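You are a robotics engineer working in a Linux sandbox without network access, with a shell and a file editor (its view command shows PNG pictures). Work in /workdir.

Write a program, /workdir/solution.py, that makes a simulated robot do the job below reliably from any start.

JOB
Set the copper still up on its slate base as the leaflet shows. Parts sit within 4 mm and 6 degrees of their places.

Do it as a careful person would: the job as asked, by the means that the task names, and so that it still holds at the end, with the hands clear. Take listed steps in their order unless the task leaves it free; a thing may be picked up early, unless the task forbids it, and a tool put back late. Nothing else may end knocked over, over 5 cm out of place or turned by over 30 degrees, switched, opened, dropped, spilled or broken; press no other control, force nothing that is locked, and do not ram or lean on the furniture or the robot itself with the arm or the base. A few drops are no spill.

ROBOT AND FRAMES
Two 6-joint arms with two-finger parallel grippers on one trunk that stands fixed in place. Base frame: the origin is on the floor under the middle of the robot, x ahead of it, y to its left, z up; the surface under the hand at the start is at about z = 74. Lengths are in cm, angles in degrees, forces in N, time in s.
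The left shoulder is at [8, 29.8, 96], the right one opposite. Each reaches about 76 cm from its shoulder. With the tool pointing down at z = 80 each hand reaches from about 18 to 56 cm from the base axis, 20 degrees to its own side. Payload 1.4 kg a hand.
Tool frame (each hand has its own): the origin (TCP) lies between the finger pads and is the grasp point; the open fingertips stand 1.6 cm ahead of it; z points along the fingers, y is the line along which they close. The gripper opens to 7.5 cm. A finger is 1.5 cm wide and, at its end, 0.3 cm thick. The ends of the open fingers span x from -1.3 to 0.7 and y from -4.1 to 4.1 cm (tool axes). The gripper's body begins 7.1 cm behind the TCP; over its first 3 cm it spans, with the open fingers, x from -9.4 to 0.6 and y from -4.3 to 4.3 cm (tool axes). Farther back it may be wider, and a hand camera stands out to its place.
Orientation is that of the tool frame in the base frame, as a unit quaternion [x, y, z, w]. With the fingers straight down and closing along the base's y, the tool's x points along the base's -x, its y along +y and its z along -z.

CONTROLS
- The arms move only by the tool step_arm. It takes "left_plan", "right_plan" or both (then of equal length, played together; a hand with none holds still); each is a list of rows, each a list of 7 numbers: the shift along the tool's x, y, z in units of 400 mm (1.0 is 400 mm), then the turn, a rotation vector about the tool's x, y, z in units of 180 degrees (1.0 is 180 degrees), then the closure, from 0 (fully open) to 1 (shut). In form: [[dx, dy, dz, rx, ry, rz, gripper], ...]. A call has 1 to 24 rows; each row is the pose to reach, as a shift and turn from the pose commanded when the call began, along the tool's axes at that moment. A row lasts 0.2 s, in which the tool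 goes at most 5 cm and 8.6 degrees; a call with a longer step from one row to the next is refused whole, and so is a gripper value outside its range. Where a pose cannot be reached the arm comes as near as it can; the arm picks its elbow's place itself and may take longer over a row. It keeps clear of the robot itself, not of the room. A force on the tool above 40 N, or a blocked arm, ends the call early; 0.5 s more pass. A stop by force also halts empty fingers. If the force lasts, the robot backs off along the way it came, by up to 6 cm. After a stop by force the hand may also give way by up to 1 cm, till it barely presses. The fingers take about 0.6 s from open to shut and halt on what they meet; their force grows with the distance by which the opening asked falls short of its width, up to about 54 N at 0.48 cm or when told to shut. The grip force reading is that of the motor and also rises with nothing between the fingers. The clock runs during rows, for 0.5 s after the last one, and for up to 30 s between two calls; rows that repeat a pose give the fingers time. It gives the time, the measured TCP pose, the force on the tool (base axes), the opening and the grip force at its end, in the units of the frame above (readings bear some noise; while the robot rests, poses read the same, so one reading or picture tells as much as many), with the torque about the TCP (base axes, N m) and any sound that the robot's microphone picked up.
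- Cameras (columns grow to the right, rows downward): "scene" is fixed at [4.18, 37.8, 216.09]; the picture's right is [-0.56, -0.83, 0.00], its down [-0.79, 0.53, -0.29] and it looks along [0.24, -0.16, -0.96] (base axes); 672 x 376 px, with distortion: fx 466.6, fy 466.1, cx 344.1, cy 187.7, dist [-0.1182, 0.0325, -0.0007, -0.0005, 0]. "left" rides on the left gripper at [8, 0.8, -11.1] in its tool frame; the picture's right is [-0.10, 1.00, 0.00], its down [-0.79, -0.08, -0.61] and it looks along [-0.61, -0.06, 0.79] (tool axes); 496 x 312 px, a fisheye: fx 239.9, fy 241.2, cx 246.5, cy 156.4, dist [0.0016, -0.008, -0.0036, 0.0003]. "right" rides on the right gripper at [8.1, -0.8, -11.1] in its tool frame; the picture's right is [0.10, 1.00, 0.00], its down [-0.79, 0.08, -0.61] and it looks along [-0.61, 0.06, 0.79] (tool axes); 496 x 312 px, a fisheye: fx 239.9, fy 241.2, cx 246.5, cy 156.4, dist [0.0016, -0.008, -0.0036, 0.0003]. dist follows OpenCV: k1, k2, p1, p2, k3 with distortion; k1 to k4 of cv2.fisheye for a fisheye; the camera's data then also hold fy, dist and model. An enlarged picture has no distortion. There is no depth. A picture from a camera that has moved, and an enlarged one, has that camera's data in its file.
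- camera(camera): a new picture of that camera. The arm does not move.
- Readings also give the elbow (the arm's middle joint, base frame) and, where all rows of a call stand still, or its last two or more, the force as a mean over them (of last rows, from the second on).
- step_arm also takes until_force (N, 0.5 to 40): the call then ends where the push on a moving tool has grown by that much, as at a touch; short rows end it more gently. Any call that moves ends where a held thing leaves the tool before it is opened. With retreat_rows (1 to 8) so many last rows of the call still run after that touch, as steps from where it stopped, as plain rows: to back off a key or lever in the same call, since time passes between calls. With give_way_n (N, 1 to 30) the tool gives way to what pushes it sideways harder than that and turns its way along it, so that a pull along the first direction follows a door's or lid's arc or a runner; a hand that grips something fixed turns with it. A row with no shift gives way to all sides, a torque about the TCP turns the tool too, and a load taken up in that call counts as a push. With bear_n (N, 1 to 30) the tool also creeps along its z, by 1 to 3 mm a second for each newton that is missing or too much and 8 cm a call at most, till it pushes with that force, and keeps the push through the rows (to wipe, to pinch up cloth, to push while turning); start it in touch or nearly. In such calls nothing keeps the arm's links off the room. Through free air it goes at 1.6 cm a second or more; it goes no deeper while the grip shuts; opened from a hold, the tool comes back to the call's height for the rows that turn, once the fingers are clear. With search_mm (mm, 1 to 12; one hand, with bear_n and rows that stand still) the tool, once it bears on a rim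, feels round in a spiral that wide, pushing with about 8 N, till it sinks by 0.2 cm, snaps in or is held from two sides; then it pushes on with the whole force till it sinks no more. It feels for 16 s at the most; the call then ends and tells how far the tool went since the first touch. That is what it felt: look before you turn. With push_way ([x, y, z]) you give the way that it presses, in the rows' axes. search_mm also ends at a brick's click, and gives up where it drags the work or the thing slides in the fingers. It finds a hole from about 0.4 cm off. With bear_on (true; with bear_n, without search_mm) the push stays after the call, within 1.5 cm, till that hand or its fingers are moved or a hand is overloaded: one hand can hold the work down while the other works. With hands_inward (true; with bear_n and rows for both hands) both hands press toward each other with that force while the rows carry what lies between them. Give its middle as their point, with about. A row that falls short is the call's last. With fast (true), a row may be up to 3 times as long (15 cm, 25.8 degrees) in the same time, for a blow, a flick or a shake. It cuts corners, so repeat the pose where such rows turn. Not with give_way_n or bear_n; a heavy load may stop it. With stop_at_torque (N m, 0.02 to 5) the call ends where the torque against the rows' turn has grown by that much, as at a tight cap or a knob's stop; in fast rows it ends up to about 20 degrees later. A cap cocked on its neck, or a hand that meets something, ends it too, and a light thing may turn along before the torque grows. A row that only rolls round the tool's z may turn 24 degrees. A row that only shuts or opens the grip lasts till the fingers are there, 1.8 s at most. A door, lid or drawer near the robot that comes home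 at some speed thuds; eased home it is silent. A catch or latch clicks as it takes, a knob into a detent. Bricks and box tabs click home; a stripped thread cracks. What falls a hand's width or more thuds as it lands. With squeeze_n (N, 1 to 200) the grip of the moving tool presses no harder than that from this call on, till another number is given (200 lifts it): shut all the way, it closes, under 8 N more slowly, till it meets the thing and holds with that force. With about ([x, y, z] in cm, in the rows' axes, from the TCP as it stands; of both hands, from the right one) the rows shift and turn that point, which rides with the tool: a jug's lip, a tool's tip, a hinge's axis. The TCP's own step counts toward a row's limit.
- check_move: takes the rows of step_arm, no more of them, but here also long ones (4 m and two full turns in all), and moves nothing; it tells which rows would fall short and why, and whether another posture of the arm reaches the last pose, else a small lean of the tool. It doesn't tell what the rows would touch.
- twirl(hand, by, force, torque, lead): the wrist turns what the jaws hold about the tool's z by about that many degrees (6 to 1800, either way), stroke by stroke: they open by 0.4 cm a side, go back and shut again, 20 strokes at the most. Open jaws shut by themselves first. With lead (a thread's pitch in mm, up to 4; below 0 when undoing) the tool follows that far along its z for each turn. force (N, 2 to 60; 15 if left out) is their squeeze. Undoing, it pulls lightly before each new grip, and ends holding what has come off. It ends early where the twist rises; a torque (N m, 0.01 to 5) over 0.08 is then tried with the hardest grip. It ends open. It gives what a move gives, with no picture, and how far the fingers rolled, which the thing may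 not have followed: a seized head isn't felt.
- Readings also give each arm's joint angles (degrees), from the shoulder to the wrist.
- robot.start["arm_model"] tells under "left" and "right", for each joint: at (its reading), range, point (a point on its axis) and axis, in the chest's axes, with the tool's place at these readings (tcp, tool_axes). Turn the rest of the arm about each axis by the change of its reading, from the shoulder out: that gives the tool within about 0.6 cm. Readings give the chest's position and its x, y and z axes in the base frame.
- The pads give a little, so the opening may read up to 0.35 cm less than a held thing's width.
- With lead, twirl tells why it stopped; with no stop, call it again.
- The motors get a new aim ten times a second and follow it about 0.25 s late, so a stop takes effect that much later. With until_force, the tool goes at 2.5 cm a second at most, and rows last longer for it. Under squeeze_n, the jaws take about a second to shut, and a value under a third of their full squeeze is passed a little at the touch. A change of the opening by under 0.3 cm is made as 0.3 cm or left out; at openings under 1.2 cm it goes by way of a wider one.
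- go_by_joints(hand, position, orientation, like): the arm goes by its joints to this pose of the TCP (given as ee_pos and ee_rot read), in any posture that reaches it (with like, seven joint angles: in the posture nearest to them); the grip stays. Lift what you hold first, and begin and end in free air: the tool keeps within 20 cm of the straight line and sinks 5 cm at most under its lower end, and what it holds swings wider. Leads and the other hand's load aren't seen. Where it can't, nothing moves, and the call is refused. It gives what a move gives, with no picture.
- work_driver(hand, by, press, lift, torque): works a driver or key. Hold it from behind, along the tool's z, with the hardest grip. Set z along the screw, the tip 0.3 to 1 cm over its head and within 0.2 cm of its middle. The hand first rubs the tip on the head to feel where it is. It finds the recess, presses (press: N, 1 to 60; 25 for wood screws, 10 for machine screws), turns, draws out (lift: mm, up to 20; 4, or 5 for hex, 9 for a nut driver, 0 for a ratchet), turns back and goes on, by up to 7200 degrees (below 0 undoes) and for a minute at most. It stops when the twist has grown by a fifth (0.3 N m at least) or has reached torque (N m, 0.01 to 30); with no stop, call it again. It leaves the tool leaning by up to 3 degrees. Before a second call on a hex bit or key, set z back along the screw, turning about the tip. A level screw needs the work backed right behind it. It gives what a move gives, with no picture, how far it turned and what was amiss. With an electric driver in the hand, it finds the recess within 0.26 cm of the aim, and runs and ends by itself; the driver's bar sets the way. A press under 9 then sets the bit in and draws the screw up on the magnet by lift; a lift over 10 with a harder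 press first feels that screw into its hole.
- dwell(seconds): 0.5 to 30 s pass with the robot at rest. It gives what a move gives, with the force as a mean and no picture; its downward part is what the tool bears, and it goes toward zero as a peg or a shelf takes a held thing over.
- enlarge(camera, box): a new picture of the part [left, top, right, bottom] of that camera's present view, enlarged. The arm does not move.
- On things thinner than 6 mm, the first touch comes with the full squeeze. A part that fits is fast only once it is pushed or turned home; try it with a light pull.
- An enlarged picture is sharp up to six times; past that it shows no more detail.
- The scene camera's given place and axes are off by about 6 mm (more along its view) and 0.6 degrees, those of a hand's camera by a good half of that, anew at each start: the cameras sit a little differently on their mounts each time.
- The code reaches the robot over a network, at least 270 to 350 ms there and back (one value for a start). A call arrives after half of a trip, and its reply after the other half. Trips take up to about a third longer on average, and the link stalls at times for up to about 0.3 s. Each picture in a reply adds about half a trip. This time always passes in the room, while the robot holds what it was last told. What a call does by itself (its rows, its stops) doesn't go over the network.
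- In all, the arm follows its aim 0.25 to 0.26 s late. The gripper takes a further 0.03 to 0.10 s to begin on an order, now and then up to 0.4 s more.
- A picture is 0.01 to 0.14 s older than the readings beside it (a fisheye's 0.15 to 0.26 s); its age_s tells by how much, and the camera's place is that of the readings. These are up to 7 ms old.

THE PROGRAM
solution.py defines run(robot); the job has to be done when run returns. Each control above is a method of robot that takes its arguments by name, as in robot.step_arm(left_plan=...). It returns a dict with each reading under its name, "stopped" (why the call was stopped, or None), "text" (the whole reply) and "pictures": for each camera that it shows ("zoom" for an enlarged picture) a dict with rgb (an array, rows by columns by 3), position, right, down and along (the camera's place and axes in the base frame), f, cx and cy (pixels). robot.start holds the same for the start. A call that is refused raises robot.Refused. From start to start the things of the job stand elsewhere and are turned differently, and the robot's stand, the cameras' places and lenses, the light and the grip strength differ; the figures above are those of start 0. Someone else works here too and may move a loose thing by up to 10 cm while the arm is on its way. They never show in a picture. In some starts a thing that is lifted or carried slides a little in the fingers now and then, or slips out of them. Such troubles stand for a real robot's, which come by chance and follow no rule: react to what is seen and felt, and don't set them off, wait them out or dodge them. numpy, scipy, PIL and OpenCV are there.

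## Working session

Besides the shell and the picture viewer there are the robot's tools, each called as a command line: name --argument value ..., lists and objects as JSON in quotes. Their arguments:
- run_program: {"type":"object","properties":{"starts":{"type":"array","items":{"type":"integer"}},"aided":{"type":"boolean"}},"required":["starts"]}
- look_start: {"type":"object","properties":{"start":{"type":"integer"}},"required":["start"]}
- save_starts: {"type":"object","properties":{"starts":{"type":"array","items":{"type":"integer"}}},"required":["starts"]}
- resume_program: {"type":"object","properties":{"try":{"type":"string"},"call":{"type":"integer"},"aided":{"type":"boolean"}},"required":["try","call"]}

Start 0 reads:
t: 0.0
left_ee_pos: [33.18, 27.57, 100.86]
left_ee_rot: [0.001, 1.0, 0.006, 0.007]
left_contact_force: [1.1, 0.4, -0.4]
left_torque: [0.02, -0.02, 0.04]
left_width: 7.49
left_grasp_force: 0.1
left_joint angles: [4.8, 9.4, 0.0, 87.8, 82.1, 90.8, 4.7]
left_elbow: [12.29, 29.5, 122.0]
right_ee_pos: [29.32, -41.3, 95.92]
right_ee_rot: [0.003, 1.0, -0.006, -0.003]
right_contact_force: [0.3, -0.3, 0.4]
right_torque: [-0.01, 0.02, 0.0]
right_width: 7.49
right_grasp_force: 0.0
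right_joint angles: [-21.8, 6.1, 0.0, 102.9, 70.9, 90.7, -21.5]
right_elbow: [10.51, -31.79, 122.21]
chest position: [0.02, -0.03, 96.0]
chest axes: [[1.0, 0.0004, 0.0], [-0.0004, 1.0, 0.0], [0.0, 0.0, 1.0]]
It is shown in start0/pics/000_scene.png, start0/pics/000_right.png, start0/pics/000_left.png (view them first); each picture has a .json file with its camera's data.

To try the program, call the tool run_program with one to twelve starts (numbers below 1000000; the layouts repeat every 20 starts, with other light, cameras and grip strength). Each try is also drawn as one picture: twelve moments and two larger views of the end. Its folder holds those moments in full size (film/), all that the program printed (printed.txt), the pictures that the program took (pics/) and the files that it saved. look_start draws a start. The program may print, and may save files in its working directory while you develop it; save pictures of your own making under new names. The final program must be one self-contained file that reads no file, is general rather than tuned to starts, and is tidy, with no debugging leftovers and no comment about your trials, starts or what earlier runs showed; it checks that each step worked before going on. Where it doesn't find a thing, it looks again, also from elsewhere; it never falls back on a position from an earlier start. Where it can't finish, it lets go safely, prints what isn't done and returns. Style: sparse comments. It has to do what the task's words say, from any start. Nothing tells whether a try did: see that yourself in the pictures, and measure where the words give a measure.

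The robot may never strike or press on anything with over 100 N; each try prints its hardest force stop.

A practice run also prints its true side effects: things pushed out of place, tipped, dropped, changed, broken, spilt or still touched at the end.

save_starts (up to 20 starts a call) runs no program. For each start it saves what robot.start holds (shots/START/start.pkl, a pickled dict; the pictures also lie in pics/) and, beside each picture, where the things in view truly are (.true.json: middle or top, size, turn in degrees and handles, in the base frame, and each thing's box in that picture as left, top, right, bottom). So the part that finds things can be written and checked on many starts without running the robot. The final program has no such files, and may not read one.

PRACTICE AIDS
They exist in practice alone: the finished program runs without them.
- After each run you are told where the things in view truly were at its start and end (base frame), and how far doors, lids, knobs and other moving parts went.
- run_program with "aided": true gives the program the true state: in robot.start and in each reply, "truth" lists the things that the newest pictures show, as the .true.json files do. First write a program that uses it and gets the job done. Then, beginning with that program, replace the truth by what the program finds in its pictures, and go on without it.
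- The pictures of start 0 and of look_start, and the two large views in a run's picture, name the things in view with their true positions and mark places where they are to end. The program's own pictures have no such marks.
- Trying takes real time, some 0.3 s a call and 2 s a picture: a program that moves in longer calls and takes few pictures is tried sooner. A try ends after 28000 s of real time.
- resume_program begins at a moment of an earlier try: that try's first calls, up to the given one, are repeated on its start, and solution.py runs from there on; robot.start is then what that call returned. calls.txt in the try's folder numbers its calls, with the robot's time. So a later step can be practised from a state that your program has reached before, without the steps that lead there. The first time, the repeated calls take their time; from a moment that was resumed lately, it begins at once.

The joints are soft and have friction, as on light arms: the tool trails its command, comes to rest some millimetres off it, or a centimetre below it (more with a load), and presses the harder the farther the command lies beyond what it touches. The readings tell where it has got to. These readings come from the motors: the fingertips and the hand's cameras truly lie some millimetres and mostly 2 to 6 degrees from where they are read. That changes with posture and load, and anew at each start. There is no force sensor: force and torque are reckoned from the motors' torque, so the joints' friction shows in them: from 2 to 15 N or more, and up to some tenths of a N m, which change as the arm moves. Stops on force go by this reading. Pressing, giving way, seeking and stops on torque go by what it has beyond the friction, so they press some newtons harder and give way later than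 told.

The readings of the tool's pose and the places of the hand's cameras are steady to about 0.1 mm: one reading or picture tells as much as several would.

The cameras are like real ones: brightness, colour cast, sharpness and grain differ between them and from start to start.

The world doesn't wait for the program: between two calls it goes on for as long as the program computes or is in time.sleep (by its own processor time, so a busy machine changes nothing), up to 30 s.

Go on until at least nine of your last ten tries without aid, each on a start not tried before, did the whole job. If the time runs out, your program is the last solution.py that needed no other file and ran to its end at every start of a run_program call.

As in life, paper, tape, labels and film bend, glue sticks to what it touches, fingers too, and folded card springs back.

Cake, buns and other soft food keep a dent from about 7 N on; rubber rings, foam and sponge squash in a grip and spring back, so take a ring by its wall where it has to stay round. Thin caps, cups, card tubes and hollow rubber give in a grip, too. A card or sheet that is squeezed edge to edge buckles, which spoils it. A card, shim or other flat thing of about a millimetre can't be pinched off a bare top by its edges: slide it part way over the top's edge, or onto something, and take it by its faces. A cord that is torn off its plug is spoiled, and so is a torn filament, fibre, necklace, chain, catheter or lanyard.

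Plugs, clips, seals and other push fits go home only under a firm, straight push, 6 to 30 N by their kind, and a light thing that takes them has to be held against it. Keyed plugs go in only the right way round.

```bash
cd /workdir; ls -laR . | head -50; for f in start0/pics/*.json; do echo $f; cat $f; echo; done; nproc; free -g; python3 -c "import cv2, scipy, numpy; print(cv2.__version__, scipy.__version__, numpy.__version__)"; pip list 2>/dev/null | head -60
```

```text
.:
total 16
drwxr-xr-x  4 agent agent 4096 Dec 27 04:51 .
drwxr-xr-x 22 root  root  4096 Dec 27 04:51 ..
drwxr-xr-x  2 agent agent 4096 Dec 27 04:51 pics
drwxr-xr-x  3 agent agent 4096 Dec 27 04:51 start0

./pics:
total 8
drwxr-xr-x 2 agent agent 4096 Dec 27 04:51 .
drwxr-xr-x 4 agent agent 4096 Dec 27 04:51 ..

./start0:
total 12
drwxr-xr-x 3 agent agent 4096 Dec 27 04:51 .
drwxr-xr-x 4 agent agent 4096 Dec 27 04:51 ..
drwxr-xr-x 2 agent agent 4096 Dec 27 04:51 pics

./start0/pics:
total 900
drwxr-xr-x 2 agent agent   4096 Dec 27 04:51 .
drwxr-xr-x 3 agent agent   4096 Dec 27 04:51 ..
-rw-r--r-- 1 agent agent    271 Jan  1  1970 000_left.json
-rw-r--r-- 1 agent agent 265955 Jan  1  1970 000_left.png
-rw-r--r-- 1 agent agent    273 Jan  1  1970 000_right.json
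-rw-r--r-- 1 agent agent 227254 Jan  1  1970 000_right.png
-rw-r--r-- 1 agent agent    274 Jan  1  1970 000_scene.json
-rw-r--r-- 1 agent agent 403571 Jan  1  1970 000_scene.png
start0/pics/000_left.json
{"position": [25.04, 28.2, 111.83], "right": [0.0987, 0.995, 0.0142], "down": [0.7783, -0.0861, 0.6219], "along": [0.6201, -0.0504, -0.7829], "f": 239.9, "cx": 246.5, "cy": 156.4, "fy": 241.2, "dist": [0.0016, -0.008, -0.0036, 0.0003], "model": "fisheye", "age_s": 0.199}
start0/pics/000_right.json
{"position": [21.35, -42.0, 106.94], "right": [-0.0933, 0.9956, -0.0105], "down": [0.7895, 0.0804, 0.6085], "along": [0.6066, 0.0484, -0.7935], "f": 239.9, "cx": 246.5, "cy": 156.4, "fy": 241.2, "dist": [0.0016, -0.008, -0.0036, 0.0003], "model": "fisheye", "age_s": 0.169}
start0/pics/000_scene.json
{"position": [4.18, 37.8, 216.09], "right": [-0.5576, -0.8301, 0.0], "down": [-0.7937, 0.5332, -0.2928], "along": [0.243, -0.1633, -0.9562], "f": 466.6, "cx": 344.1, "cy": 187.7, "fy": 466.1, "dist": [-0.1182, 0.0325, -0.0007, -0.0005, 0], "model": "radial", "age_s": 0.041}
2
               total        used        free      shared  buff/cache   available
Mem:               3           0           3           0           0           3
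Swap:              0           0           0
4.12.0 1.16.1 2.3.5
```

View /workdir/start0/pics/000_scene.png

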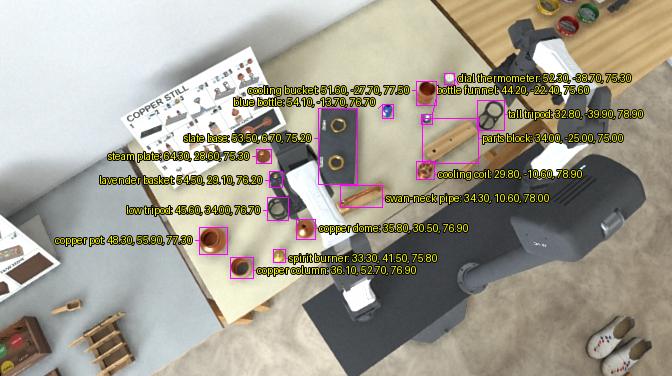

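View /workdir/start0/pics/000_left.png

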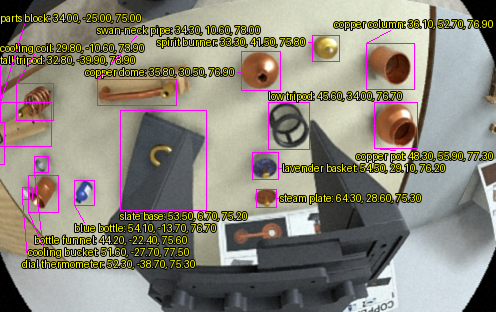

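View /workdir/start0/pics/000_right.png

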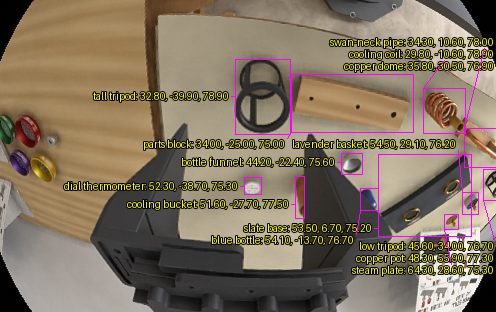

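save_starts --starts '[0,1,2,3,4,5,6,7,8,9,10,11,12,13,14,15,16,17,18,19]'

```text
shots/0: start.pkl, pics/000_scene.true.json, pics/000_right.true.json, pics/000_left.true.json
shots/1: start.pkl, pics/000_scene.true.json, pics/000_right.true.json, pics/000_left.true.json
shots/2: start.pkl, pics/000_scene.true.json, pics/000_right.true.json, pics/000_left.true.json
shots/3: start.pkl, pics/000_scene.true.json, pics/000_right.true.json, pics/000_left.true.json
shots/4: start.pkl, pics/000_scene.true.json, pics/000_right.true.json, pics/000_left.true.json
shots/5: start.pkl, pics/000_scene.true.json, pics/000_right.true.json, pics/000_left.true.json
shots/6: start.pkl, pics/000_scene.true.json, pics/000_right.true.json, pics/000_left.true.json
shots/7: start.pkl, pics/000_scene.true.json, pics/000_right.true.json, pics/000_left.true.json
shots/8: start.pkl, pics/000_scene.true.json, pics/000_right.true.json, pics/000_left.true.json
shots/9: start.pkl, pics/000_scene.true.json, pics/000_right.true.json, pics/000_left.true.json
shots/10: start.pkl, pics/000_scene.true.json, pics/000_right.true.json, pics/000_left.true.json
shots/11: start.pkl, pics/000_scene.true.json, pics/000_right.true.json, pics/000_left.true.json
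shots/12: start.pkl, pics/000_scene.true.json, pics/000_right.true.json, pics/000_left.true.json
shots/13: start.pkl, pics/000_scene.true.json, pics/000_right.true.json, pics/000_left.true.json
shots/14: start.pkl, pics/000_scene.true.json, pics/000_right.true.json, pics/000_left.true.json
shots/15: start.pkl, pics/000_scene.true.json, pics/000_right.true.json, pics/000_left.true.json
shots/16: start.pkl, pics/000_scene.true.json, pics/000_right.true.json, pics/000_left.true.json
shots/17: start.pkl, pics/000_scene.true.json, pics/000_right.true.json, pics/000_left.true.json
shots/18: start.pkl, pics/000_scene.true.json, pics/000_right.true.json, pics/000_left.true.json
shots/19: start.pkl, pics/000_scene.true.json, pics/000_right.true.json, pics/000_left.true.json
```

```bash
cd /workdir; cat > solution.py <<'EOF'
import numpy as np, pickle
from PIL import Image
def run(robot):
    s = robot.start
    print({k:(v if k!='pictures' else list(v)) for k,v in s.items()})
    print([m for m in dir(robot) if not m.startswith('_')])
    for i,b in enumerate([[110,40,290,190],[120,90,200,170],[160,70,240,150],[200,45,280,125],[190,190,330,290],[300,90,400,220],[370,60,520,190]]):
        r = robot.enlarge(camera="scene", box=b)
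        p = r["pictures"]["zoom"]
        print({k:v for k,v in p.items() if k!='rgb'}, p['rgb'].shape, r['text'])
EOF
```

```text
(no output)
```

run_program --starts '[0]' --aided true

```text
start 0: the program ran to its end; ended at 3 s after 7 calls; force stops 0; side effects: none; picture: runs/002_start0/film.png
truly, at the start (base frame, cm): slate base middle [53.5, 6.7, 75.2], turned 143.0 degrees; spirit burner middle [33.3, 41.5, 75.8], turned -35.0 degrees; low tripod middle [45.6, 34.0, 76.7], turned 91.0 degrees; copper pot middle [48.3, 55.9, 77.3], turned -78.0 degrees; steam plate middle [64.3, 28.6, 75.3], turned -153.0 degrees; copper column middle [36.1, 52.7, 76.9], turned 178.0 degrees; lavender basket middle [54.5, 29.1, 76.2], turned 83.0 degrees; copper dome middle [35.8, 30.5, 76.9], turned 87.0 degrees; blue bottle middle [54.1, -13.7, 76.7], turned 143.0 degrees; bottle funnel middle [44.2, -22.4, 75.6], turned 10.0 degrees; tall tripod middle [32.8, -39.9, 78.9], turned 75.0 degrees; cooling bucket middle [51.6, -27.7, 77.5], turned 74.0 degrees; cooling coil middle [29.8, -10.6, 78.9], turned 115.0 degrees; swan-neck pipe middle [34.3, 10.6, 78.0], turned -97.0 degrees; dial thermometer middle [52.3, -38.7, 75.3], turned -81.0 degrees; parts block middle [34.0, -25.0, 75.0], turned -90.0 degrees
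truly, at the end (base frame, cm): slate base middle [53.5, 6.7, 75.2], turned 143.0 degrees; spirit burner middle [33.3, 41.5, 75.8], turned -35.0 degrees; low tripod middle [45.6, 34.0, 76.7], turned 91.0 degrees; copper pot middle [48.3, 55.9, 77.3], turned -78.0 degrees; steam plate middle [64.3, 28.6, 75.3], turned -153.0 degrees; copper column middle [36.1, 52.7, 76.9], turned 178.0 degrees; lavender basket middle [54.5, 29.1, 76.2], turned 83.0 degrees; copper dome middle [35.8, 30.5, 76.9], turned 87.0 degrees; blue bottle middle [54.1, -13.7, 76.7], turned 143.0 degrees; bottle funnel middle [44.2, -22.4, 75.6], turned 10.0 degrees; tall tripod middle [32.8, -39.9, 78.9], turned 75.0 degrees; cooling bucket middle [51.6, -27.7, 77.5], turned 74.0 degrees; cooling coil middle [29.8, -10.6, 78.9], turned 115.0 degrees; swan-neck pipe middle [34.3, 10.6, 78.0], turned -97.0 degrees; dial thermometer middle [52.3, -38.7, 75.3], turned -81.0 degrees; parts block middle [34.0, -25.0, 75.0], turned -90.0 degrees
 23.92], [37.46, -42.6, 16.52], [33.78, -41.17, 12.99]], 'axis': [[0.0, 0.0, 1.0], [0.3717, 0.9283, 0.0], [0.0, 0.0, 0.0], [0.3717, 0.9283, 0.0], [0.3717, 0.9283, 0.0], [-0.9283, 0.3717, -0.0001], [-0.0044, -0.0115, -0.9999]], 'slides': [False, False, False, False, False, False, False], 'tcp': [29.32, -41.3, -0.09], 'tool_axes': [[-1.0, 0.005, 0.0044], [0.0049, 0.9999, -0.0115], [-0.0044, -0.0115, -0.9999]]}}}
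['Refused', 'start']
{'position': array([  4.18,  37.8 , 216.09]), 'right': array([-0.5576, -0.8301,  0.    ]), 'down': array([-0.7937,  0.5332, -0.2928]), 'along': array([ 0.243 , -0.1633, -0.9562]), 'f': 1127.1, 'cx': 695.5, 'cy': 371.5, 'age_s': 0.041} (378, 672, 3) 2.42 times; it has an f, cx and cy of its own
{'position': array([  4.18,  37.8 , 216.09]), 'right': array([-0.5576, -0.8301,  0.    ]), 'down': array([-0.7937,  0.5332, -0.2928]), 'along': array([ 0.243 , -0.1633, -0.9562]), 'f': 2124.4, 'cx': 1193.9, 'cy': 458.9, 'age_s': 0.045} (378, 672, 3) 4.55 times; it has an f, cx and cy of its own
{'position': array([  4.18,  37.8 , 216.09]), 'right': array([-0.5576, -0.8301,  0.    ]), 'down': array([-0.7937,  0.5332, -0.2928]), 'along': array([ 0.243 , -0.1633, -0.9562]), 'f': 2129.0, 'cx': 1005.5, 'cy': 550.8, 'age_s': 0.049} (378, 672, 3) 4.56 times; it has an f, cx and cy of its own
{'position': array([  4.18,  37.8 , 216.09]), 'right': array([-0.5576, -0.8301,  0.    ]), 'down': array([-0.7937,  0.5332, -0.2928]), 'along': array([ 0.243 , -0.1633, -0.9562]), 'f': 2126.6, 'cx': 818.0, 'cy': 664.7, 'age_s': 0.032} (378, 672, 3) 4.56 times; it has an f, cx and cy of its own
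{'position': array([  4.18,  37.8 , 216.09]), 'right': array([-0.5576, -0.8301,  0.    ]), 'down': array([-0.7937,  0.5332, -0.2928]), 'along': array([ 0.243 , -0.1633, -0.9562]), 'f': 1726.4, 'cx': 652.2, 'cy': -8.6, 'age_s': 0.026} (378, 672, 3) 3.70 times; it has an f, cx and cy of its own
{'position': array([  4.18,  37.8 , 216.09]), 'right': array([-0.5576, -0.8301,  0.    ]), 'down': array([-0.7937,  0.5332, -0.2928]), 'along': array([ 0.243 , -0.1633, -0.9562]), 'f': 1346.8, 'cx': 318.6, 'cy': 284.0, 'age_s': 0.033} (378, 672, 3) 2.89 times; it has an f, cx and cy of its own
{'position': array([  4.18,  37.8 , 216.09]), 'right': array([-0.5576, -0.8301,  0.    ]), 'down': array([-0.7937,  0.5332, -0.2928]), 'along': array([ 0.243 , -0.1633, -0.9562]), 'f': 1320.0, 'cx': 43.8, 'cy': 370.7, 'age_s': 0.044} (378, 672, 3) 2.83 times; it has an f, cx and cy of its own
```

```bash
cd /workdir; ls -R runs shots/0 | head -70; cat runs/002_start0/printed.txt | head -c 5000; echo; cat shots/0/pics/000_scene.true.json
```

```text
runs:
002_start0

runs/002_start0:
calls.txt
film
film.png
pics
printed.txt
solution.py

runs/002_start0/film:
00_0s.png
01_0s.png
02_0s.png
03_0s.png
04_0s.png
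05_0s.png
06_3s.png
07_3s.png
08_3s.png
09_3s.png
10_3s.png
11_3s.png

runs/002_start0/pics:
000_left.json
000_left.png
000_right.json
000_right.png
000_scene.json
000_scene.png
001_zoom.json
001_zoom.png
002_zoom.json
002_zoom.png
003_zoom.json
003_zoom.png
004_zoom.json
004_zoom.png
005_zoom.json
005_zoom.png
006_zoom.json
006_zoom.png
007_zoom.json
007_zoom.png

shots/0:
pics
start.pkl

shots/0/pics:
000_left.json
000_left.png
000_left.true.json
000_right.json
000_right.png
000_right.true.json
000_scene.json
000_scene.png
000_scene.true.json
{'stopped': None, 'text': 't: 0.0\nleft_ee_pos: [33.18, 27.57, 100.86]\nleft_ee_rot: [0.001, 1.0, 0.006, 0.007]\nleft_contact_force: [1.1, 0.4, -0.4]\nleft_torque: [0.02, -0.02, 0.04]\nleft_width: 7.49\nleft_grasp_force: 0.1\nleft_joint angles: [4.8, 9.4, 0.0, 87.8, 82.1, 90.8, 4.7]\nleft_elbow: [12.29, 29.5, 122.0]\nright_ee_pos: [29.32, -41.3, 95.92]\nright_ee_rot: [0.003, 1.0, -0.006, -0.003]\nright_contact_force: [0.3, -0.3, 0.4]\nright_torque: [-0.01, 0.02, 0.0]\nright_width: 7.49\nright_grasp_force: 0.0\nright_joint angles: [-21.8, 6.1, 0.0, 102.9, 70.9, 90.7, -21.5]\nright_elbow: [10.51, -31.79, 122.21]\nchest position: [0.02, -0.03, 96.0]\nchest axes: [[1.0, 0.0004, 0.0], [-0.0004, 1.0, 0.0], [0.0, 0.0, 1.0]]', 't': 0.0, 'left_ee_pos': [33.18, 27.57, 100.86], 'left_ee_rot': [0.001, 1.0, 0.006, 0.007], 'left_contact_force': [1.1, 0.4, -0.4], 'left_torque': [0.02, -0.02, 0.04], 'left_width': 7.49, 'left_grasp_force': 0.1, 'left_joint angles': [4.8, 9.4, 0.0, 87.8, 82.1, 90.8, 4.7], 'left_elbow': [12.29, 29.5, 122.0], 'right_ee_pos': [29.32, -41.3, 95.92], 'right_ee_rot': [0.003, 1.0, -0.006, -0.003], 'right_contact_force': [0.3, -0.3, 0.4], 'right_torque': [-0.01, 0.02, 0.0], 'right_width': 7.49, 'right_grasp_force': 0.0, 'right_joint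 angles': [-21.8, 6.1, 0.0, 102.9, 70.9, 90.7, -21.5], 'right_elbow': [10.51, -31.79, 122.21], 'chest position': [0.02, -0.03, 96.0], 'chest axes': [[1.0, 0.0004, 0.0], [-0.0004, 1.0, 0.0], [0.0, 0.0, 1.0]], 'truth': [{'name': 'slate base', 'centre': [53.5, 6.7, 75.2], 'size': [26.0, 12.0, 2.5], 'yaw': 143.0, 'tilt': 0, 'foot_top_z': [74.0, 76.5]}, {'name': 'spirit burner', 'centre': [33.3, 41.5, 75.8], 'size': [3.6, 3.6, 3.6], 'yaw': -35.0, 'tilt': 0, 'foot_top_z': [74.0, 77.6]}, {'name': 'low tripod', 'centre': [45.6, 34.0, 76.7], 'size': [5.9, 5.9, 5.4], 'yaw': 91.0, 'tilt': 0, 'foot_top_z': [74.0, 79.4]}, {'name': 'copper pot', 'centre': [48.3, 55.9, 77.3], 'size': [8.6, 8.6, 6.6], 'yaw': -78.0, 'tilt': 0, 'foot_top_z': [74.0, 80.6]}, {'name': 'steam plate', 'centre': [64.3, 28.6, 75.3], 'size': [4.9, 4.9, 2.7], 'yaw': -153.0, 'tilt': 0, 'foot_top_z': [74.0, 76.7]}, {'name': 'copper column', 'centre': [36.1, 52.7, 76.9], 'size': [5.7, 5.7, 5.8], 'yaw': 178.0, 'tilt': 0, 'foot_top_z': [74.0, 79.8]}, {'name': 'lavender basket', 'centre': [54.5, 29.1, 76.2], 'size': [4.9, 4.9, 4.5], 'yaw': 83.0, 'tilt': 0, 'foot_top_z': [74.0, 78.5]}, {'name': 'copper dome', 'centre': [35.8, 30.5, 76.9], 'size': [5.9, 5.9, 5.8], 'yaw': 87.0, 'tilt': 0, 'foot_top_z': [74.0, 79.8]}, {'name': 'blue bottle', 'centre': [54.1, -13.7, 76.7], 'size': [3.2, 3.2, 5.5], 'yaw': 143.0, 'tilt': 0, 'foot_top_z': [74.0, 79.5]}, {'name': 'bottle funnel', 'centre': [44.2, -22.4, 75.6], 'size': [3.7, 3.7, 3.3], 'yaw': 10.0, 'tilt': 0, 'foot_top_z': [74.0, 77.3]}, {'name': 'tall tripod', 'centre': [32.8, -39.9, 78.9], 'size': [5.9, 5.9, 9.8], 'yaw': 75.0, 'tilt': 0, 'foot_top_z': [74.0, 83.8]}, {'name': 'cooling bucket', 'centre': [51.6, -27.7, 77.5], 'size': [5.7, 5.7, 7.0], 'yaw': 74.0, 'tilt': 0, 'foot_top_z':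 [74.0, 81.0]}, {'name': 'cooling coil', 'centre': [29.8, -10.6, 78.9], 'size': [4.7, 4.7, 9.8], 'yaw': 115.0, 'tilt': 0, 'foot_top_z': [74.0, 83.8]}, {'name': 'swan-neck pipe', 'centre': [34.3, 10.6, 78.0], 'size': [14.7, 1.7, 7.2], 'yaw': -97.0, 'tilt': 0, 'foot_top_z': [74.4, 81.6]}, {'name': 'dial thermometer', 'centre': [52.3, -38.7, 75.3], 'size': [3.2, 3.2, 2.7], 'yaw': -81.0, 'tilt': 0, 'foot_top_z': [74.0, 76.7]}, {'name': 'parts block', 'centre': [34.0, -25.0, 75.0], 'size': [19.0, 5.6, 2.0], 'yaw': -90.0, 'tilt': 0, 'foot_top_z': [74.0, 76.0]}], 'pictures': ['scene', 'right', 'left'], 'arm_model': {'left': {'at': [4.83, 9.45, 0.0, 87.76, 82.1, 90.76, 4.71], 'range': [[-148.0, 173.0], [-88.0, 118.0], [0.0, 0.0], [2.0, 175.0], [-88.0, 88.0], [2.0, 178.0], [-118.0, 118.0]], 'point': [[6.0, 30.0, -4.09], [7.99, 29.83, 0.0], [7.99, 29.83, 0.0], [12.31, 29.46, 26.04], [37.28, 27.35, 28.92], [41.3, 27.01, 21.57], [37.42, 27.39, 17.99]], 'axis': [[0.0, 0.0, -1.0], [0.0843, 0.9964, 0.0], [0.0, 0.0, 0.0], [0.0843, 0.9964, 0.0], [0.0843, 0.9964, 0.0], [0.9964, -0.0843, 0.0121], [-0.0132, -0.0122, 0.9998]], 'slides': [False, False, False, False, False, False, False], 'tcp': [33.19, 27.56, 4.84], 'tool_axes': [[-0.9999, 0.0021, -0.0132], [0.002, 0.9999, 0.0122], [0.0132, 0.0122, -0.9998]]}, 'right': {'at': [-21.82, 6.14, 0.0, 102.92, 70.93, 90.71, -21.54], 'range': [[-148.0, 173.0], [-88.0, 118.0], [0.0, 0.0], [2.0, 175.0], [-88.0, 88.0], [2.0, 178.0], [-118.0, 118.0]], 'point': [[6.0, -30.0, -4.09], [7.86, -30.74, 0.0], [7.86, -30.74, 0.0], [10.48, -31.79, 26.25], [33.8, -41.13, 23.92], [37.46, -42.6, 16.52], [33.78, -41.17, 12.99]], 'axis': [[0.0, 0.0, 1.0], [0.3717, 0.9283, 0.0], [0.0, 0.0, 0.0], [0.3717, 0.9283, 0.0], [0.3717, 0.9283, 0.0], [-0.9283, 0.3717, -0.0001],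 [-0.0044, -0.0115, -0.9999]], 'slides': [False, False, False, False, False, False, False], 'tcp': [29.32, -41.3, -0.09], 'tool_axes
{"time_s": 0.0, "things": [{"name": "slate base", "centre": [53.5, 6.7, 75.2], "size": [26.0, 12.0, 2.5], "yaw": 143.0, "tilt": 0, "foot_top_z": [74.0, 76.5], "box": [318, 108, 357, 184]}, {"name": "spirit burner", "centre": [33.3, 41.5, 75.8], "size": [3.6, 3.6, 3.6], "yaw": -35.0, "tilt": 0, "foot_top_z": [74.0, 77.6], "box": [273, 249, 285, 262]}, {"name": "low tripod", "centre": [45.6, 34.0, 76.7], "size": [5.9, 5.9, 5.4], "yaw": 91.0, "tilt": 0, "foot_top_z": [74.0, 79.4], "box": [267, 197, 288, 220]}, {"name": "copper pot", "centre": [48.3, 55.9, 77.3], "size": [8.6, 8.6, 6.6], "yaw": -78.0, "tilt": 0, "foot_top_z": [74.0, 80.6], "box": [199, 227, 227, 254]}, {"name": "steam plate", "centre": [64.3, 28.6, 75.3], "size": [4.9, 4.9, 2.7], "yaw": -153.0, "tilt": 0, "foot_top_z": [74.0, 76.7], "box": [256, 149, 271, 163]}, {"name": "copper column", "centre": [36.1, 52.7, 76.9], "size": [5.7, 5.7, 5.8], "yaw": 178.0, "tilt": 0, "foot_top_z": [74.0, 79.8], "box": [230, 257, 253, 278]}, {"name": "lavender basket", "centre": [54.5, 29.1, 76.2], "size": [4.9, 4.9, 4.5], "yaw": 83.0, "tilt": 0, "foot_top_z": [74.0, 78.5], "box": [269, 171, 282, 187]}, {"name": "copper dome", "centre": [35.8, 30.5, 76.9], "size": [5.9, 5.9, 5.8], "yaw": 87.0, "tilt": 0, "foot_top_z": [74.0, 79.8], "box": [296, 219, 315, 239]}, {"name": "blue bottle", "centre": [54.1, -13.7, 76.7], "size": [3.2, 3.2, 5.5], "yaw": 143.0, "tilt": 0, "foot_top_z": [74.0, 79.5], "box": [382, 104, 393, 118]}, {"name": "bottle funnel", "centre": [44.2, -22.4, 75.6], "size": [3.7, 3.7, 3.3], "yaw": 10.0, "tilt": 0, "foot_top_z": [74.0, 77.3], "box": [421, 114, 432, 124]}, {"name": "tall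 tripod", "centre": [32.8, -39.9, 78.9], "size": [5.9, 5.9, 9.8], "yaw": 75.0, "tilt": 0, "foot_top_z": [74.0, 83.8], "box": [477, 100, 504, 130]}, {"name": "cooling bucket", "centre": [51.6, -27.7, 77.5], "size": [5.7, 5.7, 7.0], "yaw": 74.0, "tilt": 0, "foot_top_z": [74.0, 81.0], "box": [416, 81, 436, 105]}, {"name": "cooling coil", "centre": [29.8, -10.6, 78.9], "size": [4.7, 4.7, 9.8], "yaw": 115.0, "tilt": 0, "foot_top_z": [74.0, 83.8], "box": [416, 161, 434, 179]}, {"name": "swan-neck pipe", "centre": [34.3, 10.6, 78.0], "size": [14.7, 1.7, 7.2], "yaw": -97.0, "tilt": 0, "foot_top_z": [74.4, 81.6], "box": [340, 185, 382, 207]}, {"name": "dial thermometer", "centre": [52.3, -38.7, 75.3], "size": [3.2, 3.2, 2.7], "yaw": -81.0, "tilt": 0, "foot_top_z": [74.0, 76.7], "box": [444, 73, 454, 84]}, {"name": "parts block", "centre": [34.0, -25.0, 75.0], "size": [19.0, 5.6, 2.0], "yaw": -90.0, "tilt": 0, "foot_top_z": [74.0, 76.0], "box": [422, 118, 478, 163]}]}
```

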